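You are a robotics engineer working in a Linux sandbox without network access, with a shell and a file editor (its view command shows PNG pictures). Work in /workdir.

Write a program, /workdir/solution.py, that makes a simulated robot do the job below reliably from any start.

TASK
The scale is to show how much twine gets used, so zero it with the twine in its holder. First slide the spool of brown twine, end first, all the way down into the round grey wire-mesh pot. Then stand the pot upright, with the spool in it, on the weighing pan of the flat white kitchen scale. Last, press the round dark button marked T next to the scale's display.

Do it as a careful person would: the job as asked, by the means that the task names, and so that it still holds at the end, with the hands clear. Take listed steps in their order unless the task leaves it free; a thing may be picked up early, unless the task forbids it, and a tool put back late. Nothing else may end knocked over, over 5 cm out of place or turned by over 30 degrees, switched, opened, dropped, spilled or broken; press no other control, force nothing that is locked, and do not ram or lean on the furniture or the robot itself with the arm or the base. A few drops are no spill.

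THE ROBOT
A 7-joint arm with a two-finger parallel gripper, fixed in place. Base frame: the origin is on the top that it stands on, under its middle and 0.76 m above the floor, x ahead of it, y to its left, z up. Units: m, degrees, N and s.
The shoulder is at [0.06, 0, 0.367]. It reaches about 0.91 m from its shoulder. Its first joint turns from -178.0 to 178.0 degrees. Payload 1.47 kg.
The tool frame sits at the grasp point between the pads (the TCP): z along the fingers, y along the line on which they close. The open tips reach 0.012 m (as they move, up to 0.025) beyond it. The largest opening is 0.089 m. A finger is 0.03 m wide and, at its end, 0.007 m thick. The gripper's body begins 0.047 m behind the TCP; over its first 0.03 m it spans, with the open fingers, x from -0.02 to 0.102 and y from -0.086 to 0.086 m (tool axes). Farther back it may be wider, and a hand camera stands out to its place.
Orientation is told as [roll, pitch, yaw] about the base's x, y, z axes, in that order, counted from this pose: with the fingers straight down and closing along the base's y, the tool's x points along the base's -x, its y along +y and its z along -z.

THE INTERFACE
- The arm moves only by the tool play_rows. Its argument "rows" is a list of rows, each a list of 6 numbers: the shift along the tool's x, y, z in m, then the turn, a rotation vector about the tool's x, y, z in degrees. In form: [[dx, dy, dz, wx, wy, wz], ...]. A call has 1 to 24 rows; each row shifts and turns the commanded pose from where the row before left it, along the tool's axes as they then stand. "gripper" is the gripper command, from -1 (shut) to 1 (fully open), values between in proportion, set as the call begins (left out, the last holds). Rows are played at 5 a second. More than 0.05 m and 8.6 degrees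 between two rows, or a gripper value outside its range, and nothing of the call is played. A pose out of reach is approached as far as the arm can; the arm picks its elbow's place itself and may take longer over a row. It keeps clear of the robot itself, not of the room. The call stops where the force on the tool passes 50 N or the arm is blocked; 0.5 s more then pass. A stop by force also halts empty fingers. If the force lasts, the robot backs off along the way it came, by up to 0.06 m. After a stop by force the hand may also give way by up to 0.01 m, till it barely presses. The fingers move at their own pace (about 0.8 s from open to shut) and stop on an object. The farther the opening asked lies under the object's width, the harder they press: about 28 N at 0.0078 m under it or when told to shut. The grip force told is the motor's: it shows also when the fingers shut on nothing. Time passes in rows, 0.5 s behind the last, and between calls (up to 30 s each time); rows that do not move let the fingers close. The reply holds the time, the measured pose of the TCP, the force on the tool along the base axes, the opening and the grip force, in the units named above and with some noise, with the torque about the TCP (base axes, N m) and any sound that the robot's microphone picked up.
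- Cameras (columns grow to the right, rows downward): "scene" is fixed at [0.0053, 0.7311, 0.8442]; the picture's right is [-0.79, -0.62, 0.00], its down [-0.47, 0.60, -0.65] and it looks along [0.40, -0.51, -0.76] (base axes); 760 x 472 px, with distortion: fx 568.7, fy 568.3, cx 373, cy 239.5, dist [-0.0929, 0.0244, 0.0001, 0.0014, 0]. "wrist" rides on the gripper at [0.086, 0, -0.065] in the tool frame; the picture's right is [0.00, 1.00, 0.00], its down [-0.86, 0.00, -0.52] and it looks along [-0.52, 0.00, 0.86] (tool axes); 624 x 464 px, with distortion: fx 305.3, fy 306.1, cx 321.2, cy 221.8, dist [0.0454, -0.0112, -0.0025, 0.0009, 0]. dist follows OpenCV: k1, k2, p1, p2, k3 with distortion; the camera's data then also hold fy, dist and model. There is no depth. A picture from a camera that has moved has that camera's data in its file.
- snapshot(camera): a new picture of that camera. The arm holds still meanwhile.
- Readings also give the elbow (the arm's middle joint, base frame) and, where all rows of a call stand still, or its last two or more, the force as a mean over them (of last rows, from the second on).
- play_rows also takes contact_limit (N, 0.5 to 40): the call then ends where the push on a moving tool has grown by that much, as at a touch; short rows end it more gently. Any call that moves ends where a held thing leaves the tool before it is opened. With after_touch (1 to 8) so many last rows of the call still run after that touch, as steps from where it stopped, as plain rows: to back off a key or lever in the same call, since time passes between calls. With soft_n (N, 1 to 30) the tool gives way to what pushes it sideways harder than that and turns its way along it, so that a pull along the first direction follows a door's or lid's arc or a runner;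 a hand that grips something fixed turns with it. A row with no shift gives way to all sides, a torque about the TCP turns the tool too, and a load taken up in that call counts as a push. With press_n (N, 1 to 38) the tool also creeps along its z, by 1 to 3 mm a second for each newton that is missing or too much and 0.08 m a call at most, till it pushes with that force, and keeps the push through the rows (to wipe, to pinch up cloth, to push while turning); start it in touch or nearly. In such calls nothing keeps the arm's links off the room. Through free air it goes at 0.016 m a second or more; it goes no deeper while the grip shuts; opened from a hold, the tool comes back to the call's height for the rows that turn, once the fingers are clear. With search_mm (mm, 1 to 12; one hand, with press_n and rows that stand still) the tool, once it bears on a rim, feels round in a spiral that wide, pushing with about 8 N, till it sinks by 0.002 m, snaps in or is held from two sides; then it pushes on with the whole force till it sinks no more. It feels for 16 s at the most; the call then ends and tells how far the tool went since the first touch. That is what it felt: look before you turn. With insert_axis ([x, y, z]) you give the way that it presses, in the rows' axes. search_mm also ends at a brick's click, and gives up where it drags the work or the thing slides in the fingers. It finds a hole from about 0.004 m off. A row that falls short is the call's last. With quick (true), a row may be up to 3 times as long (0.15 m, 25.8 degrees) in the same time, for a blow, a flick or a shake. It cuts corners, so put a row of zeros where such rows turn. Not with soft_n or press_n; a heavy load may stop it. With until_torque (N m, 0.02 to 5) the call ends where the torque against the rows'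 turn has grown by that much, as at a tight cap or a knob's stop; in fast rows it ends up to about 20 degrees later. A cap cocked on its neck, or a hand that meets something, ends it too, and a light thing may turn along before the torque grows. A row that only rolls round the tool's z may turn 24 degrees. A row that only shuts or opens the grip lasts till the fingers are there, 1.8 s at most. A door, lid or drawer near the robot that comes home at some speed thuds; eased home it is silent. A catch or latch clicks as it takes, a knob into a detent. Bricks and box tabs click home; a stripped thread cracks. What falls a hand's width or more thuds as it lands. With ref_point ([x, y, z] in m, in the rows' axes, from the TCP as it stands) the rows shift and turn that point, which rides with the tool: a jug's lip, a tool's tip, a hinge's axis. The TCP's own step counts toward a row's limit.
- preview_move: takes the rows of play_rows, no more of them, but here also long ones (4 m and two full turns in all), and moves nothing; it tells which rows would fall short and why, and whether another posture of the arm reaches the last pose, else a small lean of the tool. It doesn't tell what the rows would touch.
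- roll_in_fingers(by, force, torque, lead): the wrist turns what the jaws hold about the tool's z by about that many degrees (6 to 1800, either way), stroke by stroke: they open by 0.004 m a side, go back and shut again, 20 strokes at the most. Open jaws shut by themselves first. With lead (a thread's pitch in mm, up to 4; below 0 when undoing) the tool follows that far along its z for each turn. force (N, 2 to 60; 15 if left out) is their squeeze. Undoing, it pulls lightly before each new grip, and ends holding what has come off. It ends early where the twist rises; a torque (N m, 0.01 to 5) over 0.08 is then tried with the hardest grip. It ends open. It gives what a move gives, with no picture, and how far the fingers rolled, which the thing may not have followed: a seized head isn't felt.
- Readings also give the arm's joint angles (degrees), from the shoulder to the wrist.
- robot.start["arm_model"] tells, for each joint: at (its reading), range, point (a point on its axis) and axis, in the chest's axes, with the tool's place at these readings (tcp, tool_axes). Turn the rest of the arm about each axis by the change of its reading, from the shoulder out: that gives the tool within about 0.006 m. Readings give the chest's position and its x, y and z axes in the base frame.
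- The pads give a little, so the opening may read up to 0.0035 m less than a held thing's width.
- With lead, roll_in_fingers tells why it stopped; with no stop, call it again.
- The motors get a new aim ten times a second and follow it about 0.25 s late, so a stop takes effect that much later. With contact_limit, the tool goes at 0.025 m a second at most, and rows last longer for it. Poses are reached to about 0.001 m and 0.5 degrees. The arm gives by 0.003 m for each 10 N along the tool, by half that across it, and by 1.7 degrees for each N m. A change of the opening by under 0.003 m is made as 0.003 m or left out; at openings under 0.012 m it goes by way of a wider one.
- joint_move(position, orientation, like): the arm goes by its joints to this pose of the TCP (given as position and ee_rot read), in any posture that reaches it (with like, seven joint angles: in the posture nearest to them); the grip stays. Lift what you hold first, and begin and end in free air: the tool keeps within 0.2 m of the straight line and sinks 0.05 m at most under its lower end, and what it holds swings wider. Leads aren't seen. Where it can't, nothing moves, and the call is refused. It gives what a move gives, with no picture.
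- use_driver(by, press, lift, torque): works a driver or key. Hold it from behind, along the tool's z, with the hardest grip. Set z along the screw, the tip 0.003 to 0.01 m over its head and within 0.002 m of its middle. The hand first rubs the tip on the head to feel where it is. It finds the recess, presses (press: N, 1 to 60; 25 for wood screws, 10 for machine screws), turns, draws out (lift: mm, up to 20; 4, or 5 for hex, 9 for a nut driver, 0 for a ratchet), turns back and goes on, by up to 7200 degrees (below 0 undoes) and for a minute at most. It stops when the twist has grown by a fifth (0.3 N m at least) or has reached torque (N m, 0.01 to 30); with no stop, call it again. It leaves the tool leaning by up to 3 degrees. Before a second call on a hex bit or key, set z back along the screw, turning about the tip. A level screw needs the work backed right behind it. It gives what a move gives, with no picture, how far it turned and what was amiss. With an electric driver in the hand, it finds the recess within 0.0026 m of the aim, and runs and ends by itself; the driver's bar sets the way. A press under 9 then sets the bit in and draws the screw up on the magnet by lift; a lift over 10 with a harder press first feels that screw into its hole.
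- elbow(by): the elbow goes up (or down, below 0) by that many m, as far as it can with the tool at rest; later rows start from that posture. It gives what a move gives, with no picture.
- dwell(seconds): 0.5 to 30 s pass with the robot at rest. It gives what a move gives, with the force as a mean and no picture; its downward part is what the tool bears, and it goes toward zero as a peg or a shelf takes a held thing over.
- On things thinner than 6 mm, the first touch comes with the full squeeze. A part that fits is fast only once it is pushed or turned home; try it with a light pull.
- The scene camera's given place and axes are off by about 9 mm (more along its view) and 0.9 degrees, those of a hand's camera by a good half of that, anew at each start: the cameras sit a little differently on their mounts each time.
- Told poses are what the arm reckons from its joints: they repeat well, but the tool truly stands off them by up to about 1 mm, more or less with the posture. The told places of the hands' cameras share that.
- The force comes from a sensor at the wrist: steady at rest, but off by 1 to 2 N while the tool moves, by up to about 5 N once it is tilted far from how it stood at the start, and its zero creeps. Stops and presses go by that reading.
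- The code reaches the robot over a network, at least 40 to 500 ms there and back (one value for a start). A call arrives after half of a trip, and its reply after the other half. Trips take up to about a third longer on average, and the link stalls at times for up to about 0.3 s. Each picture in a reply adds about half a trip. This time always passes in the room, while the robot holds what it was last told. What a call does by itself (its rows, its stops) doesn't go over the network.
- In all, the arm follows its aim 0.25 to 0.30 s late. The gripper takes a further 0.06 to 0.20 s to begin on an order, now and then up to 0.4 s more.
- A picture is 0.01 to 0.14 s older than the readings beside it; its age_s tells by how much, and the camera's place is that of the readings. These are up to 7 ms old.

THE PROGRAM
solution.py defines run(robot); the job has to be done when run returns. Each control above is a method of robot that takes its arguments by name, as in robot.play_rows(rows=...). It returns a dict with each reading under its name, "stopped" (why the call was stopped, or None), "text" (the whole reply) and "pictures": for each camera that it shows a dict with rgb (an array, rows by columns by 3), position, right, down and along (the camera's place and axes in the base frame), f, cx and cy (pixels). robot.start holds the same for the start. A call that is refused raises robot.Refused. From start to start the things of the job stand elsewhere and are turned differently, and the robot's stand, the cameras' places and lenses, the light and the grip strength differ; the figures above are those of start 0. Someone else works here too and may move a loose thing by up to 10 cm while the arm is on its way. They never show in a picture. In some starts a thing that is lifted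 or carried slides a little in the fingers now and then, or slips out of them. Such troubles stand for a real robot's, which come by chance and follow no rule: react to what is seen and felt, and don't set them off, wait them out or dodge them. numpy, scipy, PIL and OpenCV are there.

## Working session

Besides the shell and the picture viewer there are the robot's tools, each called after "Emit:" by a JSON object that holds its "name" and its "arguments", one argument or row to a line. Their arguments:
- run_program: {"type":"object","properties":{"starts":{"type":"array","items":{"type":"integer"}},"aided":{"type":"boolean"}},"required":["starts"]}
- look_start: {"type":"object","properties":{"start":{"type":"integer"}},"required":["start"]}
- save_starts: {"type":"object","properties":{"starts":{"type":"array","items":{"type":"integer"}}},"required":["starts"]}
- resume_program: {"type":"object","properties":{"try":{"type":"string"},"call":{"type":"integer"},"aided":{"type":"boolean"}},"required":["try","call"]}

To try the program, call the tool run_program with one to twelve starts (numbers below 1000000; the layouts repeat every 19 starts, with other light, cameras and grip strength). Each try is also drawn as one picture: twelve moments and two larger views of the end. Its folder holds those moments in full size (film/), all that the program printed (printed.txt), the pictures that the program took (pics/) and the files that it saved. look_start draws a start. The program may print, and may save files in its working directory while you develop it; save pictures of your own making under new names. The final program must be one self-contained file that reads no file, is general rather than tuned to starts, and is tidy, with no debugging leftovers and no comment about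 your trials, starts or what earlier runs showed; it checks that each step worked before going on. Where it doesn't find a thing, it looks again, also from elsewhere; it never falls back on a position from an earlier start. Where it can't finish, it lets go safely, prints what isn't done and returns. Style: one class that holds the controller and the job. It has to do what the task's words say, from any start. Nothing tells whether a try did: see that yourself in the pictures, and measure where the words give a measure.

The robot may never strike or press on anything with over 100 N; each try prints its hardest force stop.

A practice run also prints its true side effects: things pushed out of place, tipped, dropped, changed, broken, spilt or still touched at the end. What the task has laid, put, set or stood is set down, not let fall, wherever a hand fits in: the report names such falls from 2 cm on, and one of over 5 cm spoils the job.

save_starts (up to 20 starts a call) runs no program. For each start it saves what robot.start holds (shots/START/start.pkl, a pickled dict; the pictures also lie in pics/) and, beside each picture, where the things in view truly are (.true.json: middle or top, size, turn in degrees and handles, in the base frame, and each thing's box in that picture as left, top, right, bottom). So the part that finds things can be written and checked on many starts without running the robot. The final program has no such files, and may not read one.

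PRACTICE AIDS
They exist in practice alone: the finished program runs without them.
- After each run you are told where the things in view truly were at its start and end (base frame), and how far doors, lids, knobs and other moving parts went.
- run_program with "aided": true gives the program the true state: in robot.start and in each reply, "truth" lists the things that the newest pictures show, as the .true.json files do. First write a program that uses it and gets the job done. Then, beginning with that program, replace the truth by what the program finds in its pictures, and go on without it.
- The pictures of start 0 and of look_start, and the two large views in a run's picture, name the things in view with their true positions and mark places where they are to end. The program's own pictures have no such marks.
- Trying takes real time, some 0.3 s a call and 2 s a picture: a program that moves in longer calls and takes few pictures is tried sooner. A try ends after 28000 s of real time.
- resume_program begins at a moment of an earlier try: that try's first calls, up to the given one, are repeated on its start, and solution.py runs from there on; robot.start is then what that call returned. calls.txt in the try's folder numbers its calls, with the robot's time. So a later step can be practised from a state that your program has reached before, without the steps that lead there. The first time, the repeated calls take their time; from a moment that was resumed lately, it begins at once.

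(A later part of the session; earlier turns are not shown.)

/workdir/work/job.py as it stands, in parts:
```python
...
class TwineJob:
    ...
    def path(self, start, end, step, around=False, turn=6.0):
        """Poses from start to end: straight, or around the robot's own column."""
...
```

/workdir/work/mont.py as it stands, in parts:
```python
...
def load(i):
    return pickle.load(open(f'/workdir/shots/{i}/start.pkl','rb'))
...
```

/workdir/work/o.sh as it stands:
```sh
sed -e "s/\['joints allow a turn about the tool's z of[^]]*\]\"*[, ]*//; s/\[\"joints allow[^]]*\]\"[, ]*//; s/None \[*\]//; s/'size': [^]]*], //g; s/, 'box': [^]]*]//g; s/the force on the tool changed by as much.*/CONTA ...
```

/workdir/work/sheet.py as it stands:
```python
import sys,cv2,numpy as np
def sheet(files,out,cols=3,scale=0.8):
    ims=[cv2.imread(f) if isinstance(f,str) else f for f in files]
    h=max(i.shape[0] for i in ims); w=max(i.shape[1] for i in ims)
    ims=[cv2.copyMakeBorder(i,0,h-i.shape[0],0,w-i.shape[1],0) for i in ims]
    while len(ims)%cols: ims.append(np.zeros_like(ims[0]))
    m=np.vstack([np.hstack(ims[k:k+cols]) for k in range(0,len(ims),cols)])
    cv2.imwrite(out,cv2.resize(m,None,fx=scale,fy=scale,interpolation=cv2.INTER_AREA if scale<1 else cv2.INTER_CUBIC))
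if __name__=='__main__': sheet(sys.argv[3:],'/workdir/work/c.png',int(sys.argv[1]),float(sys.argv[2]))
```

View /workdir/work/c.png

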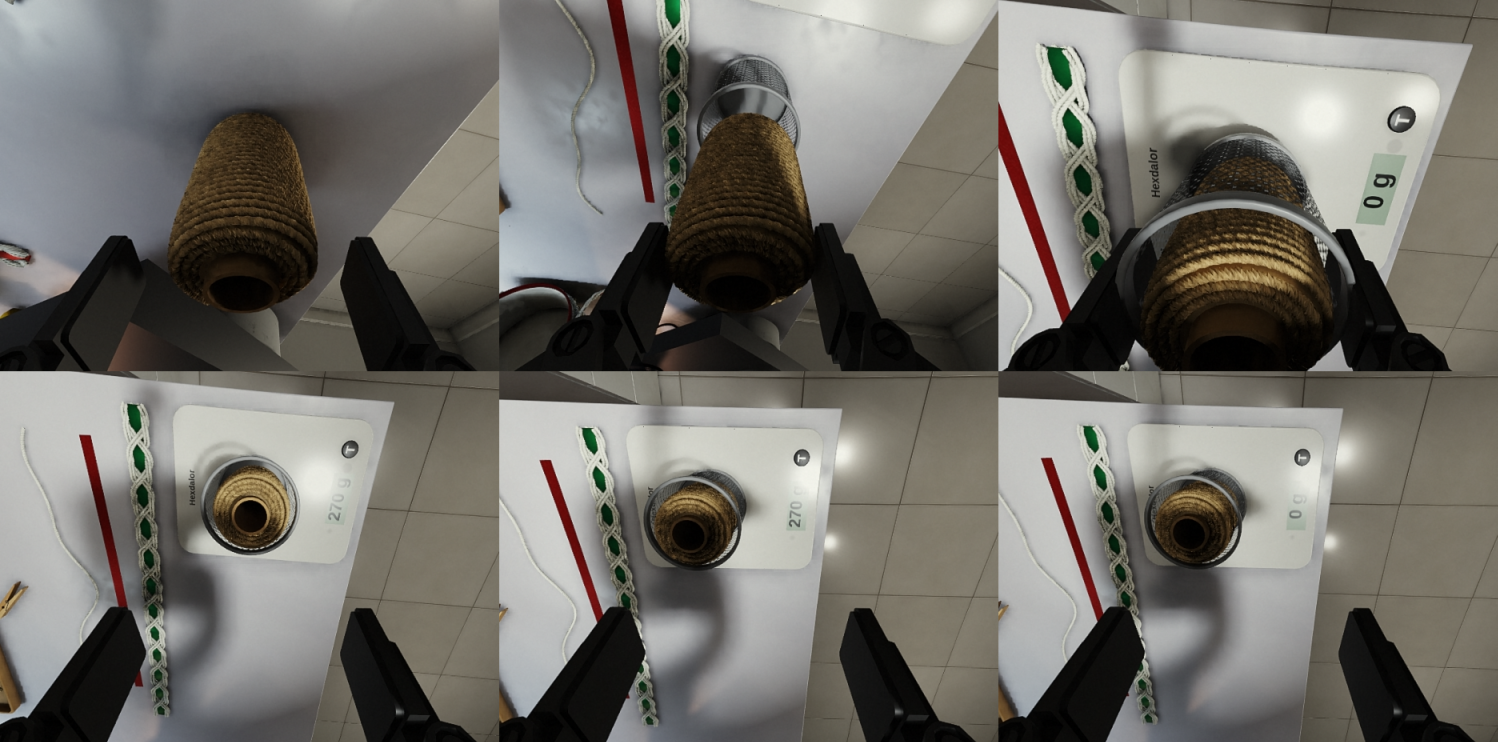

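Emit:
{"name": "run_program", "arguments": {
  "starts": [1,2,3,4,5,6],
  "aided": true
}}

```text
start 1: the program ran to its end; ended at 143 s after 72 calls; force stops 0; side effects: none; picture: runs/009_start1/film.png
truly, at the start (base frame, m): cord spool middle [0.313, -0.209, 0.056], turned 173.0 degrees; pen pot middle [0.429, -0.325, 0.049], turned -62.0 degrees; kitchen scale pan top [0.513, -0.487, 0.018], turned -45.0 degrees; kitchen scale tare button middle [0.478, -0.6, 0.019], slid to -0.0 (shut 0.0, open 0.002); green and white spare braid middle [0.467, -0.247, 0.003], its own corners [[0.634, -0.434, 0.003], [0.653, -0.414, 0.003], [0.3, -0.061, 0.003], [0.28, -0.081, 0.003]], 100% lying open; kitchen scale middle [0.5, -0.5, 0.009], turned -45.0 degrees; length of red ribbon middle [0.512, -0.223, 0.0], its own corners [[0.657, -0.361, 0.0], [0.666, -0.351, 0.0], [0.367, -0.086, 0.0], [0.358, -0.096, 0.0]], 100% lying open; length of white cord middle [0.543, -0.161, 0.002]; clothes peg middle [0.595, -0.089, 0.005], turned 95.0 degrees; peg jaw middle [0.601, -0.084, 0.005], turned to -0.0 degrees (shut 0.0, open 14.0)
truly, at the end (base frame, m): cord spool middle [0.514, -0.484, 0.078], turned 169.0 degrees; pen pot middle [0.514, -0.485, 0.067], turned -64.0 degrees; kitchen scale tare button middle [0.478, -0.6, 0.019], slid to -0.0 (shut 0.0, open 0.002); kitchen scale middle [0.5, -0.5, 0.009], turned -45.0 degrees; green and white spare braid middle [0.467, -0.247, 0.003], its own corners [[0.634, -0.434, 0.003], [0.653, -0.414, 0.003], [0.3, -0.061, 0.003], [0.28, -0.081, 0.003]], 100% lying open; length of red ribbon middle [0.512, -0.223, 0.0], its own corners [[0.657, -0.361, 0.0], [0.666, -0.351, 0.0], [0.367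, -0.086, 0.0], [0.358, -0.096, 0.0]], 100% lying open; length of white cord middle [0.543, -0.161, 0.002]
truly, parts that move: kitchen scale tare button slides from 0 (shut) to 2 (open) mm: -0 at the start, -0 to -0 on the way, -0 at the end; peg jaw turns from 0 (shut) to 14 (open) degrees: -0 at the start, -0 to -0 on the way, -0 at the end; peg jaw turns from 0 (shut) to 14 (open) degrees: -0 at the start, -0 to -0 on the way, -0 at the end; peg jaw turns from 0 (shut) to 14 (open) degrees: -0 at the start, -0 to -0 on the way, -0 at the end; peg jaw turns from 0 (shut) to 14 (open) degrees: -0 at the start, -0 to -0 on the way, -0 at the end
Done: the spool is in the pot, the pot is on the pan, and the scale is zeroed.

start 2: the program ran to its end; ended at 141 s after 73 calls; force stops 0; side effects: none; picture: runs/009_start2/film.png
truly, at the start (base frame, m): cord spool middle [0.34, -0.078, 0.056], turned -141.0 degrees; pen pot middle [0.405, 0.034, 0.049], turned -115.0 degrees; kitchen scale pan top [0.669, 0.018, 0.018], turned 0.0 degrees; kitchen scale tare button middle [0.724, -0.086, 0.019], slid to -0.0 (shut 0.0, open 0.002)
truly, at the end (base frame, m): cord spool middle [0.668, 0.018, 0.078], turned -123.0 degrees; pen pot middle [0.668, 0.018, 0.067], turned -124.0 degrees; kitchen scale tare button middle [0.724, -0.086, 0.019], slid to -0.0 (shut 0.0, open 0.002); kitchen scale middle [0.669, 0.0, 0.009], turned 0.0 degrees; green and white spare braid middle [0.505, 0.155, 0.003], its own corners [[0.755, 0.141, 0.003], [0.755, 0.169, 0.003], [0.255, 0.169, 0.003], [0.255, 0.141, 0.003]], 100% lying open; length of red ribbon middle [0.52, 0.204, 0.0], its own corners [[0.72, 0.21, 0.0], [0.719, 0.223, 0.0],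 [0.32, 0.198, 0.0], [0.321, 0.185, 0.0]], 100% lying open; length of white cord middle [0.498, 0.27, 0.002]
truly, parts that move: kitchen scale tare button slides from 0 (shut) to 2 (open) mm: -0 at the start, -0 to 0.9 on the way, -0 at the end; peg jaw turns from 0 (shut) to 14 (open) degrees: -0 at the start, -0 to -0 on the way, -0 at the end
Done: the spool is in the pot, the pot is on the pan, and the scale is zeroed.

start 3: the program ran to its end; ended at 129 s after 75 calls; force stops 0; side effects: none; picture: runs/009_start3/film.png
truly, at the start (base frame, m): cord spool middle [0.255, -0.187, 0.056], turned -79.0 degrees; pen pot middle [0.24, -0.354, 0.049], turned -52.0 degrees; kitchen scale pan top [0.473, -0.447, 0.018], turned -45.0 degrees; kitchen scale tare button middle [0.438, -0.559, 0.019], slid to -0.0 (shut 0.0, open 0.002); red and white braid middle [0.429, 0.082, 0.087], its own corners [[0.283, 0.002, 0.003], [0.294, -0.024, 0.003], [0.511, 0.133, 0.03], [0.49, 0.152, 0.029]], 63% lying open; flat-back pearl middle [0.657, -0.053, 0.006], turned -45.0 degrees; flat-back pearl middle [0.692, -0.071, 0.006], turned -45.0 degrees; ribbon rose middle [0.674, -0.019, 0.01], turned 49.0 degrees; flat-back pearl middle [0.709, -0.109, 0.006], turned -45.0 degrees; ribbon rose middle [0.699, -0.033, 0.01], turned 62.0 degrees; flat-back pearl middle [0.732, -0.116, 0.006], turned -45.0 degrees; ribbon rose middle [0.733, -0.064, 0.01], turned -12.0 degrees; unfinished rope basket middle [0.43, 0.132, 0.089], turned 137.0 degrees; trim tray middle [0.732, -0.06, 0.009], turned -45.0 degrees; flat-back pearl middle [0.747, -0.148, 0.006], turned -45.0 degrees; clothes peg middle [0.736, -0.23, 0.005], turned 95.0 degrees
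truly, at the end (base frame, m): cord spool middle [0.471, -0.443, 0.078], turned -90.0 degrees; pen pot middle [0.471, -0.444, 0.067], turned -39.0 degrees; kitchen scale tare button middle [0.438, -0.559, 0.019], slid to -0.0 (shut 0.0, open 0.002); kitchen scale middle [0.46, -0.459, 0.009], turned -45.0 degrees; green and white spare braid middle [0.608, -0.389, 0.003], its own corners [[0.775, -0.575, 0.003], [0.795, -0.555, 0.003], [0.441, -0.202, 0.003], [0.422, -0.222, 0.003]], 100% lying open; length of red ribbon middle [0.654, -0.365, 0.0], its own corners [[0.799, -0.502, 0.0], [0.808, -0.492, 0.0], [0.508, -0.227, 0.0], [0.499, -0.237, 0.0]], 100% lying open; length of white cord middle [0.685, -0.303, 0.002]; clothes peg middle [0.736, -0.23, 0.005], turned 95.0 degrees; peg jaw middle [0.743, -0.225, 0.005], turned to -0.0 degrees (shut 0.0, open 14.0)
truly, parts that move: kitchen scale tare button slides from 0 (shut) to 2 (open) mm: -0 at the start, -0 to 0.9 on the way, -0 at the end; loaded glue stick slides from 0 (shut) to 100 (open) mm: 0 at the start, 0 to 0 on the way, 0 at the end; glue gun trigger turns from 0 (shut) to 22 (open) degrees: -0 at the start, -0 to -0 on the way, -0 at the end; feed collar slides from 0 (shut) to 6 (open) mm: -0 at the start, -0 to -0 on the way, -0 at the end; glue gun switch slides from 0 (shut) to 7 (open) mm: 7 at the start, 7 to 7 on the way, 7 at the end; peg jaw turns from 0 (shut) to 14 (open) degrees: -0 at the start, -0 to -0 on the way, -0 at the end; peg jaw turns from 0 (shut) to 14 (open) degrees: -0 at the start, -0 to -0 on the way, -0 at the end; peg jaw turns from 0 (shut) to 14 (open) degrees: -0 at the start, -0 to -0 on the way, -0 at the end
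Done: the spool is in the pot, the pot is on the pan, and the scale is zeroed.

start 4: the program ran to its end; ended at 124 s after 75 calls; force stops 0; side effects: none; picture: runs/009_start4/film.png
truly, at the start (base frame, m): cord spool middle [0.252, 0.047, 0.056], turned -124.0 degrees; pen pot middle [0.631, -0.052, 0.049], turned -118.0 degrees; kitchen scale pan top [0.845, 0.018, 0.018], turned 0.0 degrees; kitchen scale tare button middle [0.9, -0.086, 0.019], slid to -0.0 (shut 0.0, open 0.002); loaded glue stick middle [0.231, 0.268, 0.113], slid to 0.0 (shut 0.0, open 0.1); red and white braid middle [0.445, 0.362, 0.087], its own corners [[0.399, 0.202, 0.003], [0.425, 0.191, 0.003], [0.467, 0.455, 0.03], [0.439, 0.454, 0.029]], 63% lying open
truly, at the end (base frame, m): cord spool middle [0.843, 0.02, 0.078], turned -127.0 degrees; pen pot middle [0.845, 0.02, 0.067], turned -106.0 degrees; kitchen scale pan top [0.845, 0.018, 0.018], turned 0.0 degrees; kitchen scale tare button middle [0.9, -0.086, 0.019], slid to -0.0 (shut 0.0, open 0.002); kitchen scale middle [0.845, 0.0, 0.009], turned 0.0 degrees; green and white spare braid middle [0.905, 0.155, 0.003], its own corners [[1.155, 0.141, 0.003], [1.155, 0.169, 0.003], [0.655, 0.169, 0.003], [0.655, 0.141, 0.003]], 100% lying open; length of red ribbon middle [0.92, 0.204, 0.0], its own corners [[1.12, 0.21, 0.0], [1.119, 0.223, 0.0], [0.72, 0.198, 0.0], [0.721, 0.185, 0.0]], 100% lying open; length of white cord middle [0.898, 0.27, 0.002]; clothes peg middle [0.883, 0.358, 0.005], turned 140.0 degrees; peg jaw middle [0.884, 0.366, 0.005], turned to -0.0 degrees (shut 0.0, open 14.0)
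truly, parts that move: kitchen scale tare button slides from 0 (shut) to 2 (open) mm: -0 at the start, -0 to -0 on the way, -0 at the end; loaded glue stick slides from 0 (shut) to 100 (open) mm: 0 at the start, 0 to 0 on the way, 0 at the end; glue gun switch slides from 0 (shut) to 7 (open) mm: 7 at the start, 7 to 7 on the way, 7 at the end; peg jaw turns from 0 (shut) to 14 (open) degrees: -0 at the start, -0 to -0 on the way, -0 at the end; peg jaw turns from 0 (shut) to 14 (open) degrees: -0 at the start, -0 to -0 on the way, -0 at the end; peg jaw turns from 0 (shut) to 14 (open) degrees: -0 at the start, -0 to -0 on the way, -0 at the end
Done: the spool is in the pot, the pot is on the pan, and the scale is zeroed.

start 5: the program ran to its end; ended at 188 s after 128 calls; force stops 0; side effects: none; picture: runs/009_start5/film.png
truly, at the start (base frame, m): cord spool middle [0.429, 0.32, 0.056], turned -62.0 degrees; pen pot middle [0.297, 0.359, 0.049], turned 7.0 degrees; kitchen scale pan top [0.497, 0.522, 0.018], turned 45.0 degrees; kitchen scale tare button middle [0.609, 0.487, 0.019], slid to -0.0 (shut 0.0, open 0.002); kitchen scale middle [0.509, 0.509, 0.009], turned 45.0 degrees; green and white spare braid middle [0.318, 0.537, 0.003], its own corners [[0.505, 0.704, 0.003], [0.485, 0.724, 0.003], [0.132, 0.37, 0.003], [0.151, 0.351, 0.003]], 100% lying open; length of red ribbon middle [0.294, 0.583, 0.0], its own corners [[0.432, 0.728, 0.0], [0.422, 0.737, 0.0], [0.157, 0.437, 0.0], [0.167, 0.428, 0.0]], 100% lying open
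truly, at the end (base frame, m): cord spool middle [0.494, 0.524, 0.078], turned -106.0 degrees; pen pot middle [0.496, 0.521, 0.067], turned 5.0 degrees; kitchen scale tare button middle [0.609, 0.487, 0.019], slid to -0.0 (shut 0.0, open 0.002); kitchen scale middle [0.509, 0.509, 0.009], turned 45.0 degrees; green and white spare braid middle [0.318, 0.537, 0.003], its own corners [[0.505, 0.704, 0.003], [0.485, 0.724, 0.003], [0.132, 0.37, 0.003], [0.151, 0.351, 0.003]], 100% lying open; length of red ribbon middle [0.294, 0.583, 0.0], its own corners [[0.432, 0.728, 0.0], [0.422, 0.737, 0.0], [0.157, 0.437, 0.0], [0.167, 0.428, 0.0]], 100% lying open; length of white cord middle [0.232, 0.614, 0.002]; clothes peg middle [0.16, 0.666, 0.005], turned -175.0 degrees; peg jaw middle [0.155, 0.672, 0.005], turned to -0.0 degrees (shut 0.0, open 14.0)
truly, parts that move: kitchen scale tare button slides from 0 (shut) to 2 (open) mm: -0 at the start, -0 to -0 on the way, -0 at the end; peg jaw turns from 0 (shut) to 14 (open) degrees: -0 at the start, -0 to -0 on the way, -0 at the end
Done: the spool is in the pot, the pot is on the pan, and the scale is zeroed.

start 6: the program ran to its end; ended at 149 s after 93 calls; force stops 0; side effects: none; picture: runs/009_start6/film.png
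truly, at the start (base frame, m): cord spool middle [0.429, -0.149, 0.056], turned -17.0 degrees; pen pot middle [0.375, -0.314, 0.049], turned 173.0 degrees; kitchen scale pan top [0.51, -0.484, 0.018], turned -45.0 degrees; kitchen scale tare button middle [0.475, -0.597, 0.019], slid to -0.0 (shut 0.0, open 0.002); red and white braid middle [0.429, 0.082, 0.087], its own corners [[0.283, 0.002, 0.003], [0.294, -0.024, 0.003], [0.511, 0.133, 0.03], [0.49, 0.152, 0.029]], 63% lying open; kitchen scale middle [0.497, -0.497, 0.009], turned -45.0 degrees; green and white spare braid middle [0.608, -0.389, 0.003], its own corners [[0.775, -0.575, 0.003], [0.795, -0.555, 0.003], [0.441, -0.202, 0.003], [0.422, -0.222, 0.003]], 100% lying open; unfinished rope basket middle [0.43, 0.132, 0.089], turned 137.0 degrees; loaded glue stick middle [0.211, 0.168, 0.113], slid to 0.0 (shut 0.0, open 0.1); length of red ribbon middle [0.654, -0.365, 0.0], its own corners [[0.799, -0.502, 0.0], [0.808, -0.492, 0.0], [0.508, -0.227, 0.0], [0.499, -0.237, 0.0]], 100% lying open; length of white cord middle [0.685, -0.303, 0.002]
truly, at the end (base frame, m): cord spool middle [0.508, -0.48, 0.078], turned -51.0 degrees; pen pot middle [0.508, -0.481, 0.067], turned 167.0 degrees; kitchen scale pan top [0.51, -0.484, 0.018], turned -45.0 degrees; kitchen scale tare button middle [0.475, -0.597, 0.019], slid to -0.0 (shut 0.0, open 0.002); kitchen scale middle [0.497, -0.497, 0.009], turned -45.0 degrees; green and white spare braid middle [0.608, -0.389, 0.003], its own corners [[0.775, -0.575, 0.003], [0.795, -0.555, 0.003], [0.441, -0.202, 0.003], [0.422, -0.222, 0.003]], 100% lying open; length of red ribbon middle [0.654, -0.365, 0.0], its own corners [[0.799, -0.502, 0.0],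 [0.808, -0.492, 0.0], [0.508, -0.227, 0.0], [0.499, -0.237, 0.0]], 100% lying open; length of white cord middle [0.685, -0.303, 0.002]; clothes peg middle [0.736, -0.23, 0.005], turned 95.0 degrees; peg jaw middle [0.743, -0.225, 0.005], turned to -0.0 degrees (shut 0.0, open 14.0)
truly, parts that move: kitchen scale tare button slides from 0 (shut) to 2 (open) mm: -0 at the start, -0 to -0 on the way, -0 at the end; loaded glue stick slides from 0 (shut) to 100 (open) mm: 0 at the start, 0 to 0 on the way, 0 at the end; bottom left trim cabinet drawer slides from 0 (shut) to 109 (open) mm: 0 at the start, 0 to 0 on the way, 0 at the end; peg jaw turns from 0 (shut) to 14 (open) degrees: -0 at the start, -0 to -0 on the way, -0 at the end; peg jaw turns from 0 (shut) to 14 (open) degrees: -0 at the start, -0 to -0 on the way, -0 at the end; peg jaw turns from 0 (shut) to 14 (open) degrees: -0 at the start, -0 to -0 on the way, -0 at the end
Done: the spool is in the pot, the pot is on the pan, and the scale is zeroed.
```

```bash
cd /workdir; cat > work/p.sh <<'E'
# perception lines only
for d in "$@"; do echo "== $d"; grep -v '^    #' $d/out.txt | grep -v -e '^carry True' -e '^pick True' -e '^set_down True' -e '^spool_is_seated' | sed -e 's/ax \[0. 0. 1.\] //; s/tilt 0 //; s/([0-9]s)//; s/  */ /g; s/fit_spool_freely spool/freely/; s/measure_held_spool spool/held/; s/find_pot_past_spool pot/past/; s/np\.//; s/array//g' | cut -c1-150; grep -e 'stopped' -e 'preview' $d/out.txt | grep -v 'force on the tool' | cut -c1-200; done
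E
bash work/p.sh runs/009_start{1,2,3,4,5,6}
```

```text
== runs/009_start1
locate pot [ 0.434 -0.321 0.049] m 0.86 err [4.9 4.3 0. ] 
calibrate (([ 5.9, 1.6, -1.4]), ([-0.05, 0.09, 0.11]), 'pot [ 0.429 -0.324 0.049] m 0.86 err [-0.3 1.4 0. ] tilt 0') 
locate scale [ 0.477 -0.598] m 0.78 err [-1.1 1.8] tilt 
locate pot [ 0.429 -0.324 0.049] m 0.88 err [-0.5 1.3 0. ] 
freely [ 61.021 205.773 -751.048] m 0.00 err [ 60708.4 205982.4 -751103.8] off [ 60592.9 206097.1 -751107.8] 
locate spool [ 0.311 -0.208 0.056] m 0.96 err [-2. 1. 0.] 
plan_pick ('spool', ('lean', 0, 'spins', 0, 0)) 
look_again spool [ 0.311 -0.208 0.056] m 0.95 err [-2. 1. 0.] 
still_there (True, 0.96) 
held [ 0.429 -0.324 0.167] ax [-0.02 0.01 1. ] m 0.00 err [-2.2 0.9 -0.9] tilt 1 
past [ 0.428 -0.324 0.049] m 0.71 err [-1.2 1.3 0. ] 
slide_in True 
locate pot [ 0.429 -0.324 0.049] m 0.82 err [-0.9 0.5 0. ] 
freely [ 0.423 -0.319 0.053] m 0.88 err [-7.1 5.8 -6.9] off [-6.2 5.3 -6.9] 
plan_pick ('pot', ('lean', 0, 'spins', 1, 0)) 
look_again pot [ 0.429 -0.325 0.049] m 0.81 err [-0.9 -0.3 0. ] 
still_there (True_, 0.53) 
locate pot [ 0.513 -0.484 0.067] m 0.85 err [-0.7 1.1 0. ] 
freely [ 0.511 -0.481 0.078] m 0.86 err [-3.1 2.7 -0.2] off [-2.5 2.7 -0.2] 
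locate scale [ 0.477 -0.597] m 0.73 err [-1.4 2.8] tilt 
press_button True 
locate scale [ 0.477 -0.598] m 0.73 err [-0.8 2.4] tilt 
display_shows_zero True 
locate pot [ 0.513 -0.484 0.067] m 0.84 err [-0.7 0.9 0. ] 
freely [ 0.511 -0.481 0.078] m 0.86 err [-3.3 2.9 -0.3] off [-2.6 2.9 -0.3] 
== runs/009_start2
locate pot [0.402 0.032 0.049] m 0.85 err [-3.2 -2.3 0. ] 
calibrate (([-0.5, -2.6, 13.5]), ([ 0.04, -0.15, 0.14]), 'pot [0.404 0.034 0.049] m 0.85 err [-1. 0.1 0. ] tilt 0') 
locate scale [ 0.721 -0.087] m 0.79 err [-2.9 -1. ] tilt 
locate pot [0.404 0.034 0.049] m 0.89 err [-1.2 -0.3 0. ] 
freely [ 0.98 1.058 -7.116] m 0.00 err [ 639.8 1135.7 -7172. ] off [ 576. 1024. -7176.] 
locate spool [ 0.337 -0.078 0.056] m 0.96 err [-2.8 0.1 0. ] 
plan_pick ('spool', ('lean', 0, 'spins', -4, 0)) 
look_again spool [ 0.338 -0.078 0.056] m 0.95 err [-2.2 0.3 0. ] 
still_there (True, 0.91) 
held [0.403 0.034 0.166] ax [-0.02 -0. 1. ] m 0.00 err [-1.8 -0.2 0.4] tilt 1 
past [0.404 0.033 0.049] m 0.74 err [-1.1 -1. 0. ] 
slide_in True 
locate pot [0.404 0.034 0.049] m 0.84 err [-1.8 -0.1 0. ] 
freely [0.396 0.032 0.052] m 0.86 err [-9.3 -2.1 -8.1] off [-8.5 -2. -8.1] 
plan_pick ('pot', ('lean', 0, 'spins', 4, 0)) 
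look_again pot [0.406 0.033 0.049] m 0.84 err [-0.4 -0.8 0. ] 
still_there (True_, 0.62) 
locate pot [0.667 0.017 0.067] m 0.84 err [-1. -1.1 0. ] 
freely [0.664 0.017 0.076] m 0.85 err [-4. -1.2 -1.6] off [-3. -0.1 -1.6] 
locate scale [ 0.72 -0.087] m 0.75 err [-4.1 -0.7] tilt 
press_button True 
locate scale [ 0.721 -0.086] m 0.72 err [-3.1 -0.4] tilt 
display_shows_zero True 
locate pot [0.667 0.017 0.067] m 0.85 err [-1.1 -0.9 0. ] 
freely [0.664 0.017 0.077] m 0.86 err [-4.2 -1.2 -1.1] off [-3.1 -0.3 -1.1] 
== runs/009_start3
locate pot [ 0.242 -0.355 0.049] m 0.90 err [ 1.7 -0.6 0. ] 
calibrate (([ 1.3, 2.1, -3.3]), ([-0.06, 0.07, 0.01]), 'pot [ 0.239 -0.354 0.049] m 0.90 err [-0.7 0.2 0. ] tilt 0') 
locate scale [ 0.437 -0.558] m 0.83 err [-1. 1.3] tilt 
locate pot [ 0.239 -0.354 0.049] m 0.88 err [-0.7 -0.4 0. ] 
freely [ 97.808 338.649 -1225.149] m 0.00 err [ 97553.2 338836.1 -1225205.4] off [ 97568.9 339003.4 -1225209.4] 
locate spool [ 0.252 -0.186 0.056] m 0.96 err [-2.6 0.9 0. ] 
plan_pick ('spool', ('lean', -5, 'spins', 4, 0)) 
look_again spool [ 0.252 -0.186 0.056] m 0.94 err [-3.1 1.2 0. ] 
still_there (True, 0.91) 
held [ 0.24 -0.355 0.167] ax [-0. 0.02 1. ] m 0.00 err [-1. 0.5 -0.6] tilt 1 
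past [ 0.239 -0.353 0.049] m 0.75 err [-0.7 0.7 0. ] 
slide_in True 
locate pot [ 0.239 -0.354 0.049] m 0.84 err [-0.6 0.9 0. ] 
freely [ 0.238 -0.352 0.06 ] m 0.87 err [-2.4 2. 0.4] off [-1.8 2.1 0.4] 
plan_pick ('pot', ('lean', 0, 'spins', 3, 0)) 
look_again pot [ 0.24 -0.356 0.049] m 0.84 err [-0.5 -0.8 0. ] 
still_there (True_, 0.51) 
locate pot [ 0.469 -0.443 0.067] m 0.79 err [-1.6 0.8 0. ] 
freely [ 0.467 -0.44 0.077] m 0.85 err [-3.7 2.6 -0.6] off [-2.2 2.8 -0.6] 
locate scale [ 0.437 -0.558] m 0.73 err [-1.3 1.5] tilt 
press_button True 
locate scale [ 0.437 -0.558] m 0.76 err [-1. 1.4] tilt 
display_shows_zero True 
locate pot [ 0.469 -0.444 0.067] m 0.80 err [-1.8 0.5 0. ] 
freely [ 0.467 -0.44 0.077] m 0.85 err [-3.6 3. -1.3] off [-1.8 3.5 -1.3] 
== runs/009_start4
locate pot [ 0.636 -0.056 0.049] m 0.91 err [ 5.1 -3.9 0. ] 
calibrate (([-3.5, 6. , -2.7]), ([-0.17, -0.1 , -0.06]), 'pot [ 0.63 -0.052 0.049] m 0.91 err [-1.3 -0.1 0. ] tilt 0') 
locate scale [ 0.897 -0.085] m 0.64 err [-2.8 0.8] tilt 
locate pot [ 0.63 -0.052 0.049] m 0.91 err [-1.1 0. 0. ] 
freely [ 46.113 158.799 -573.339] m 0.00 err [ 45860.7 158752.1 -573395.3] off [ 45482.8 158851.1 -573399.3] 
locate spool [0.25 0.046 0.056] m 0.96 err [-2.1 -1. 0. ] 
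plan_pick ('spool', ('lean', -20, 'spins', -4, 0)) 
look_again spool [0.25 0.046 0.056] m 0.90 err [-2.1 -1. 0. ] 
still_there (True, 0.9) 
held [ 0.63 -0.051 0.168] ax [-0.01 0. 1. ] m 0.00 err [-1.8 0.1 0.1] 
past [ 0.629 -0.052 0.049] m 0.76 err [-1.8 0.1 0. ] 
slide_in True 
locate pot [ 0.631 -0.052 0.049] m 0.84 err [-1.4 -0.2 0. ] 
freely [ 0.624 -0.052 0.06 ] m 0.88 err [-5.6 -0.8 0.2] off [-6.2 0.4 0.2] 
plan_pick ('pot', ('lean', 25, 'spins', -5, 0)) 
look_again pot [ 0.63 -0.052 0.049] m 0.97 err [-2.2 0.3 0. ] 
still_there (True_, 0.81) 
locate pot [0.843 0.02 0.067] m 0.90 err [-1.5 -0.2 0. ] 
freely [0.84 0.02 0.076] m 0.94 err [-2.8 0.3 -2.2] off [-3.3 0.5 -2.2] 
locate scale [ 0.898 -0.087] m 0.63 err [-1.9 -0.9] tilt 
press_button True 
locate scale [ 0.898 -0.086] m 0.61 err [-2. -0.1] tilt 
display_shows_zero True 
locate pot [0.844 0.02 0.067] m 0.90 err [-1.3 -0. 0. ] 
freely [0.84 0.021 0.075] m 0.94 err [-2.7 0.6 -2.6] off [-3.4 0.7 -2.6] 
== runs/009_start5
locate pot [0.293 0.359 0.049] m 0.88 err [-4.4 -0.3 0. ] 
calibrate (([ 4.6, -0.9, -6. ]), ([ 0.05, -0.01, 0.03]), 'pot [0.297 0.359 0.049] m 0.88 err [-0. -0.5 0. ] tilt 0') 
locate scale [0.608 0.486] m 0.75 err [-0.7 -1.1] tilt 
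locate pot [0.297 0.359 0.049] m 0.90 err [ 0.2 -0.5 0. ] 
freely [ 0.508 0.566 -1.824] m 0.00 err [ 79.2 245.5 -1880. ] off [ 211. 207. -1884.] 
locate spool [0.428 0.318 0.056] m 0.97 err [-1.4 -1.6 0. ] 
plan_pick ('spool', ('lean', 0, 'spins', -1, 0)) 
look_again spool [0.428 0.318 0.056] m 0.96 err [-1.3 -2. 0. ] 
still_there (False, -0.02) 
pick False 
locate pot [0.297 0.359 0.049] m 0.89 err [ 0. -0.2 0. ] 
freely [0.392 0.404 0.065] m 0.72 err [-7.1 -4.5 31.6] tilt 90 off [94.9 45.7 4.6] 
locate spool [0.398 0.408 0.032] ax [ 0.29 -0.96 0. ] m 0.93 err [-0.9 -0.8 -0.5] tilt 90 
plan_pick ('spool', ('lean', -45, 'spins', 62, 0)) 
look_again spool [0.4 0.409 0.032] ax [ 0.29 -0.96 0. ] m 0.94 err [ 1.4 0.5 -0.5] tilt 90 
still_there (True, 0.93) 
held [0.297 0.358 0.169] ax [0. 0.01 1. ] m 0.00 err [-0.2 -1.1 0.1] tilt 1 
past [-0.169 0.364 0.04 ] ax [-0.23 0.97 -0. ] m 0.60 err [-466.3 5.3 -9. ] 
slide_in False 
set_aside None 
locate pot [0.297 0.359 0.049] m 0.89 err [-0.2 0.1 0. ] 
freely [ 0.623 0.548 -2.211] m 0.00 err [ 220.1 218.7 -2266.7] off [ 326.3 188.7 -2270.7] 
locate spool [0.402 0.328 0.056] m 0.96 err [-0.8 -0.8 0. ] 
plan_pick ('spool', ('lean', 0, 'spins', -14, 0)) 
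look_again spool [0.401 0.328 0.056] m 0.96 err [-1.6 -1.2 0. ] 
still_there (True, 0.92) 
held [0.296 0.358 0.165] ax [-0.03 -0.05 1. ] m 0.00 err [-1.9 -3. -2.3] 
past [0.298 0.359 0.049] m 0.74 err [ 1.1 -0.4 0. ] 
slide_in True 
locate pot [0.298 0.36 0.049] m 0.84 err [ 0.5 -0.9 0. ] 
freely [0.296 0.355 0.057] m 0.86 err [-2.1 -5.1 -2.6] off [-2.6 -5.1 -2.6] 
plan_pick ('pot', ('lean', 0, 'spins', 4, 0)) 
look_again pot [0.299 0.36 0.049] m 0.83 err [ 1.2 -0.6 0. ] 
still_there (True_, 0.57) 
note_slip None 
carry False 
locate pot [0.307 0.386 0.049] m 0.87 err [ 0.1 -1. 0. ] 
freely [0.303 0.386 0.055] m 0.94 err [-1.6 -3. -4.9] off [-3.7 0. -4.9] 
plan_pick ('pot', ('lean', 0, 'spins', 3, 0)) 
look_again pot [0.308 0.386 0.049] m 0.83 err [ 1.2 -0.6 0. ] 
still_there (True_, 0.62) 
locate pot [0.495 0.521 0.067] m 0.85 err [-0.8 -0.2 0. ] 
freely [0.492 0.521 0.075] m 0.84 err [-1.5 -2.8 -3. ] off [-2.8 0.4 -3. ] 
locate scale [0.607 0.485] m 0.72 err [-1.8 -1.9] tilt 
press_button True 
locate scale [0.608 0.486] m 0.68 err [-1.2 -0.9] tilt 
display_shows_zero True 
locate pot [0.495 0.52 0.067] m 0.83 err [-1. -0.5 0. ] 
freely [0.492 0.521 0.074] m 0.84 err [-1.9 -3.1 -4.1] off [-2.9 0.4 -4.1] 
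    #87 play_ 127.0 [0.299, 0.3605, 0.1205] [0.1, -0.1, -119.9] F [-0.5, -0.1, 0.1] w 0.0677 0.2 q [49, 16, 7, 137, -4, 28, 0] stopped in row 1: the held thing left the tool; the commande 
== runs/009_start6
locate pot [ 0.372 -0.314 0.049] m 0.88 err [-2.8 -0.1 0. ] 
calibrate (([-2.6, -1.9, 4.5]), ([ 0.05, -0.14, 0.07]), 'pot [ 0.376 -0.312 0.049] m 0.88 err [0.6 1.6 0. ] tilt 0') 
locate scale [ 0.476 -0.594] m 0.81 err [0.5 2.7] tilt 
locate pot [ 0.376 -0.313 0.049] m 0.89 err [0.6 1.5 0. ] 
freely [ 53.188 179.603 -655.292] m 0.00 err [ 52758.6 179752.4 -655347.6] off [ 52812. 179916. -655351.6] 
locate spool [ 0.428 -0.148 0.056] m 0.96 err [-0.8 1. 0. ] 
plan_pick ('spool', ('lean', 0, 'spins', 2, 0)) 
look_again spool [ 0.428 -0.148 0.056] m 0.96 err [-1.2 1.1 0. ] 
still_there (True, 0.9) 
note_slip None 
pick False 
locate pot [ 0.376 -0.313 0.049] m 0.89 err [0.8 1.2 0. ] 
freely [ 44.433 149.222 -545.601] m 0.00 err [ 44004.8 149370. -545656.7] off [ 44056.9 149534.8 -545660.7] 
locate spool [ 0.427 -0.147 0.056] m 0.96 err [-1.1 0.7 0. ] 
plan_pick ('spool', ('lean', 0, 'spins', 2, 0)) 
look_again spool [ 0.427 -0.147 0.056] m 0.96 err [-1.2 0.5 0. ] 
still_there (True, 0.91) 
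held [ 0.376 -0.313 0.163] ax [-0. 0. 1.] m 0.00 err [-1.2 1.1 -1.5] 
past [ 0.376 -0.313 0.049] m 0.75 err [0.7 0.7 0. ] 
slide_in True 
locate pot [ 0.376 -0.313 0.049] m 0.85 err [0.1 1.2 0. ] 
freely [ 0.371 -0.309 0.057] m 0.87 err [-4. 4.4 -2.7] off [-5.1 4.2 -2.7] 
plan_pick ('pot', ('lean', 0, 'spins', 5, 0)) 
look_again pot [ 0.377 -0.314 0.049] m 0.84 err [0.6 0. 0. ] 
still_there (True_, 0.6) 
locate pot [ 0.509 -0.48 0.067] m 0.81 err [1.1 1. 0. ] 
freely [ 0.506 -0.477 0.077] m 0.83 err [-2.1 2.9 -1. ] off [-3.3 2.9 -1. ] 
locate scale [ 0.475 -0.594] m 0.76 err [0.2 2.9] tilt 
press_button True 
locate scale [ 0.476 -0.594] m 0.76 err [1. 2.6] tilt 
display_shows_zero True 
locate pot [ 0.51 -0.48 0.067] m 0.79 err [1.8 1.1 0. ] 
freely [ 0.506 -0.477 0.077] m 0.83 err [-2.1 3.3 -1. ] off [-3.8 3.2 -1. ] 
    #28 play_ 53.7 [0.4283, -0.147, 0.1407] [-0.1, 0.1, 160.2] F [-0.2, 0.0, -0.1] w 0.052 0.0 q [-19, 7, -2, 144, 1, 28, -3] stopped in row 3: the held thing left the tool; the commande 
```

```bash
cd /workdir; bash work/o.sh runs/009_start5/out.txt 170 | sed -n 18,100p
```

```text
fit_spool_freely spool [ 0.508  0.566 -1.824] ax [0. 0. 1.] m 0.00 err [   79.2   245.5 -1880. ] tilt 0 off [  211.   207. -1884.] (0s)
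spool_is_seated False (0s)
    #14 play_ 30.0 [0.4372,0.3004,0.2391] [-0.3,-0.2,-141.2] F [-0.1,-0.2,-0.2] w 0.0888 0.0 q [39,9,-1,122,1,50,-1]  
    #15 pic 5 wrist locate<fill_pot
locate spool [0.428 0.318 0.056] ax [0. 0. 1.] m 0.97 err [-1.4 -1.6  0. ] tilt 0 (0s)
plan_pick ('spool',('lean',0,'spins',-1,0)) (1s)
    #17 play_ 31.9 [0.4274,0.318,0.2395] [-0.2,-0.1,-140.0] F [-0.2,0.0,0.0] w 0.0888 0.0 q [41,9,0,121,0,50,1]  
    #18 play_ 33.3 [0.427,0.3181,0.175] [-0.3,-0.2,-140.0] F [-0.1,-0.3,0.1] w 0.0888 0.0 q [44,16,-3,124,2,40,-1]  
    #19 pic 6 wrist look_again<pick
look_again spool [0.428 0.318 0.056] ax [0. 0. 1.] m 0.96 err [-1.3 -2.   0. ] tilt 0 (0s)
    #20 play_ 34.3 [0.427,0.3181,0.175] [-0.3,-0.2,-140.0] F [-0.4,-0.2,0.1] w 0.0888 0.1 q [44,16,-3,124,2,40,-1]  
    #21 play_ 37.7 [0.4271,0.3178,0.1052] [-0.3,-0.2,-140.0] F [-0.4,-0.3,-0.2] w 0.0888 0.0 q [43,25,-2,125,3,30,-1]  
    #22 pic 7 wrist pick<fill_pot
still_there (False,-0.02) (0s)
    #23 play_ 39.7 [0.4265,0.3174,0.1747] [-0.3,-0.1,-140.0] F [-0.5,-0.2,-0.2] w 0.0888 0.1 q [43,16,-2,124,2,40,0]  
pick False (1s)
    #24 play_ 40.7 [0.4271,0.3174,0.2393] [-0.3,-0.1,-140.0] F [-0.1,-0.1,-0.2] w 0.0888 0.1 q [43,9,-2,121,1,50,0]  
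    #25 play_ 42.1 [0.2965,0.3583,0.239] [0.0,0.0,-123.5] F [-0.3,-0.4,-0.6] w 0.0888 0.0 q [50,-1,6,133,0,47,0]  
    #26 pic 8 wrist locate<work
locate pot [0.297 0.359 0.049] ax [0. 0. 1.] m 0.89 err [ 0.  -0.2  0. ] tilt 0 (1s)
fit_spool_freely spool [0.392 0.404 0.065] ax [0. 0. 1.] m 0.72 err [-7.1 -4.5 31.6] tilt 90 off [94.9 45.7  4.6] (0s)
spool_is_seated False (0s)
    #27 play_ 44.4 [0.4276,0.3174,0.2392] [-0.2,0.0,-139.2] F [-0.3,-0.3,0.1] w 0.0888 0.0 q [41,9,-1,121,0,50,0]  
    #28 pic 9 wrist locate<fill_pot
    #29 play_ 46.1 [0.3985,0.4078,0.239] [-0.1,0.0,-129.7] F [-0.2,0.2,-0.1] w 0.0888 0.0 q [50,17,1,110,0,53,0]  
    #30 pic 10 wrist locate<fill_pot
locate spool [0.398 0.408 0.032] ax [ 0.29 -0.96  0.  ] m 0.93 err [-0.9 -0.8 -0.5] tilt 90 (1s)
plan_pick ('spool',('lean',-45,'spins',62,0)) (0s)
    #32 play_ 51.0 [0.423,0.3255,0.2397] [0.2,45.4,-73.2] F [-0.4,-0.8,-0.9] w 0.0888 0.1 q [23,9,3,129,61,52,-125]  
    #33 play_ 53.2 [0.423,0.3261,0.0939] [0.1,45.4,-73.3] F [-0.7,-1.0,-0.7] w 0.0888 0.0 q [21,31,7,125,74,43,-145]  
    #34 pic 11 wrist look_again<pick
look_again spool [0.4   0.409 0.032] ax [ 0.29 -0.96  0.  ] m 0.94 err [ 1.4  0.5 -0.5] tilt 90 (0s)
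    #35 play_ 54.5 [0.4254,0.3272,0.0942] [0.2,45.3,-73.3] F [-0.6,-0.9,-1.0] w 0.0888 0.0 q [22,31,6,125,74,43,-145]  
    #36 play_ 57.9 [0.4156,0.3577,0.0373] [0.1,45.3,-73.3] F [-0.2,-1.3,-0.9] w 0.0888 0.0 q [25,41,8,119,82,39,-151]  
    #37 pic 12 wrist pick<fill_pot
still_there (True,0.93) (0s)
    #38 play_ 59.6 [0.4154,0.3575,0.0372] [0.1,45.3,-73.3] F [-0.3,-1.5,-0.5] w 0.0652 27.6 q [25,41,8,119,82,39,-151]  
    #39 play_ 60.8 [0.4154,0.3576,0.0715] [0.1,45.2,-73.3] F [-0.5,-1.0,-2.3] w 0.0652 27.7 q [25,35,8,122,79,40,-146]  
    #40 play_ 61.6 [0.4157,0.3577,0.0737] [0.1,45.0,-72.8] F [-0.4,-0.9,-2.5] w 0.0652 28.1 q [25,35,8,122,78,40,-146]  
pick True (1s)
    #41 play_ 63.8 [0.416,0.3576,0.2222] [-0.1,44.9,-73.0] F [-0.4,-0.8,-2.4] w 0.0652 27.9 q [25,13,6,128,64,48,-124]  
    #42 play_ 69.2 [0.3004,0.3639,0.2229] [0.2,-45.0,-123.1] F [0.1,0.8,-1.2] w 0.0652 27.6 q [55,39,3,83,-1,104,1]  
    #43 play_ 70.0 [0.3004,0.3638,0.2235] [0.2,-44.9,-123.0] F [0.0,0.8,-1.2] w 0.0652 27.8 q [55,39,3,83,-1,104,1]  
carry True (0s)
    #44 pic 13 wrist slide_in<fill_pot
measure_held_spool spool [0.297 0.358 0.169] ax [0.   0.01 1.  ] m 0.00 err [-0.2 -1.1  0.1] tilt 1 (0s)
find_pot_past_spool pot [-0.169  0.364  0.04 ] ax [-0.23  0.97 -0.  ] m 0.60 err [-466.3    5.3   -9. ] tilt 0 (1s)
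slide_in False (1s)
    #45 play_ 72.4 [0.3008,0.3639,0.2248] [0.2,-44.9,-123.0] F [0.2,0.9,-0.9] w 0.0652 28.4 q [55,39,3,82,-2,104,1]  
    #46 play_ 73.2 [0.3011,0.3638,0.2247] [0.2,-45.0,-123.0] F [0.0,0.9,-0.9] w 0.0652 27.7 q [55,39,3,82,-2,104,1]  
    #47 play_ 75.0 [0.4063,0.3313,0.2241] [0.0,-44.8,-135.8] F [0.0,0.8,-1.2] w 0.0652 27.4 q [45,49,-2,65,1,111,-1]  
    #48 play_ 76.4 [0.4074,0.3314,0.1462] [0.1,-44.7,-135.8] F [0.1,0.6,-1.0] w 0.0652 27.6 q [45,55,-1,68,0,102,-1]  
carry True (0s)
    #49 play_ 78.9 [0.4082,0.3317,0.1106] [0.1,-44.8,-135.8] F [-0.3,0.4,0.7] w 0.0652 27.7 q [44,58,-1,67,0,99,-1] stopped in row 9: CONTACT
    #50 play_ 80.5 [0.4082,0.3317,0.1106] [0.1,-44.8,-135.9] F [0.2,0.8,0.6] w 0.0888 0.1 q [44,58,-1,67,0,99,-1]  
    #51 play_ 82.3 [0.4306,0.3539,0.1674] [0.1,-44.8,-135.8] F [0.1,0.4,0.4] w 0.0888 0.0 q [44,63,-1,48,0,113,-1]  
set_down True (0s)
set_aside None (0s)
    #52 play_ 83.3 [0.4306,0.3539,0.2399] [0.1,-44.8,-135.8] F [0.0,0.6,0.3] w 0.0888 0.0 q [44,61,0,42,0,123,-1]  
    #53 play_ 85.9 [0.2967,0.3578,0.24] [-0.1,0.1,-123.3] F [-0.4,0.2,0.0] w 0.0888 0.0 q [51,-1,6,133,0,47,0]  
    #54 pic 14 wrist locate<work
locate pot [0.297 0.359 0.049] ax [0. 0. 1.] m 0.89 err [-0.2  0.1  0. ] tilt 0 (1s)
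fit_spool_freely spool [ 0.623  0.548 -2.211] ax [0. 0. 1.] m 0.00 err [  220.1   218.7 -2266.7] tilt 0 off [  326.3   188.7 -2270.7] (0s)
spool_is_seated False (0s)
    #55 play_ 88.0 [0.4034,0.3265,0.2397] [-0.2,-0.2,-136.2] F [-0.7,0.0,0.0] w 0.0888 0.0 q [43,7,0,124,0,50,0]  
    #56 pic 15 wrist locate<fill_pot
locate spool [0.402 0.328 0.056] ax [0. 0. 1.] m 0.96 err [-0.8 -0.8  0. ] tilt 0 (0s)
plan_pick ('spool',('lean',0,'spins',-14,0)) (1s)
    #58 play_ 90.3 [0.4024,0.3281,0.2392] [-0.1,-0.1,-150.0] F [-0.3,-0.1,-0.1] w 0.0888 0.0 q [44,7,0,124,0,49,14]  
    #59 play_ 91.8 [0.4023,0.3277,0.1751] [-0.1,-0.2,-149.9] F [-0.3,0.0,0.1] w 0.0888 0.1 q [44,14,0,127,0,39,14]  
    #60 pic 16 wrist look_again<pick
look_again spool [0.401 0.328 0.056] ax [0. 0. 1.] m 0.96 err [-1.6 -1.2  0. ] tilt 0 (0s)
    #61 play_ 92.8 [0.4015,0.328,0.1752] [-0.1,-0.1,-149.9] F [-0.4,-0.1,0.0] w 0.0888 0.1 q [44,14,0,127,0,39,14]  
    #62 play_ 96.2 [0.4011,0.3277,0.1051] [-0.1,-0.1,-149.9] F [-0.5,0.0,-0.1] w 0.0888 0.1 q [46,23,-2,128,2,29,12]  
    #63 pic 17 wrist pick<fill_pot
still_there (True,0.92) (0s)
    #64 play_ 98.2 [0.4011,0.3276,0.1053] [-0.2,-0.1,-149.9] F [-0.3,0.1,0.3] w 0.0643 28.2 q [46,23,-2,128,2,29,12]  
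    #65 play_ 99.4 [0.4008,0.3276,0.1401] [-0.1,-0.1,-149.9] F [-0.4,0.0,-1.8] w 0.064 27.3 q [46,18,-2,128,2,34,13]  
pick True (1s)
    #66 play_ 100.2 [0.4006,0.3277,0.1399] [-0.1,-0.1,-149.9] F [-0.3,-0.1,-1.9] w 0.064 27.6 q [46,18,-2,128,1,34,13]  
    #67 play_ 101.6 [0.4001,0.3272,0.2173] [-0.1,-0.2,-149.9] F [-0.2,0.3,-1.5] w 0.064 27.8 q [46,9,-2,125,1,46,13]  
    #68 play_ 103.4 [0.2961,0.3587,0.2172] [0.0,0.1,-123.0] F [-0.2,0.2,-1.7] w 0.064 28.1 q [51,2,6,135,0,44,0]  
    #69 play_ 104.2 [0.2966,0.3587,0.2171] [0.0,0.1,-123.1] F [-0.2,0.2,-1.7] w 0.064 27.6 q [51,2,6,135,0,44,0]  
```

```bash
cd /workdir; cat > work/pics.py <<'E'
import sys,pickle,cv2
sys.path.insert(0,'/workdir/work')
from sheet import sheet
L=pickle.load(open(sys.argv[1]+'/log.pkl','rb'))
ims=[]
for k in map(int,sys.argv[4:]):
    im=cv2.cvtColor(L[k]['pic']['rgb'],cv2.COLOR_RGB2BGR); cv2.putText(im,f"{k} {L[k]['tag']}",(5,20),0,0.6,(0,255,255),2); ims.append(im)
sheet(ims,'/workdir/work/c.png',int(sys.argv[2]),float(sys.argv[3]))
E
python3 work/pics.py runs/009_start5 3 0.75 6 7 8 10 11 12
```

```text
(no output)
```

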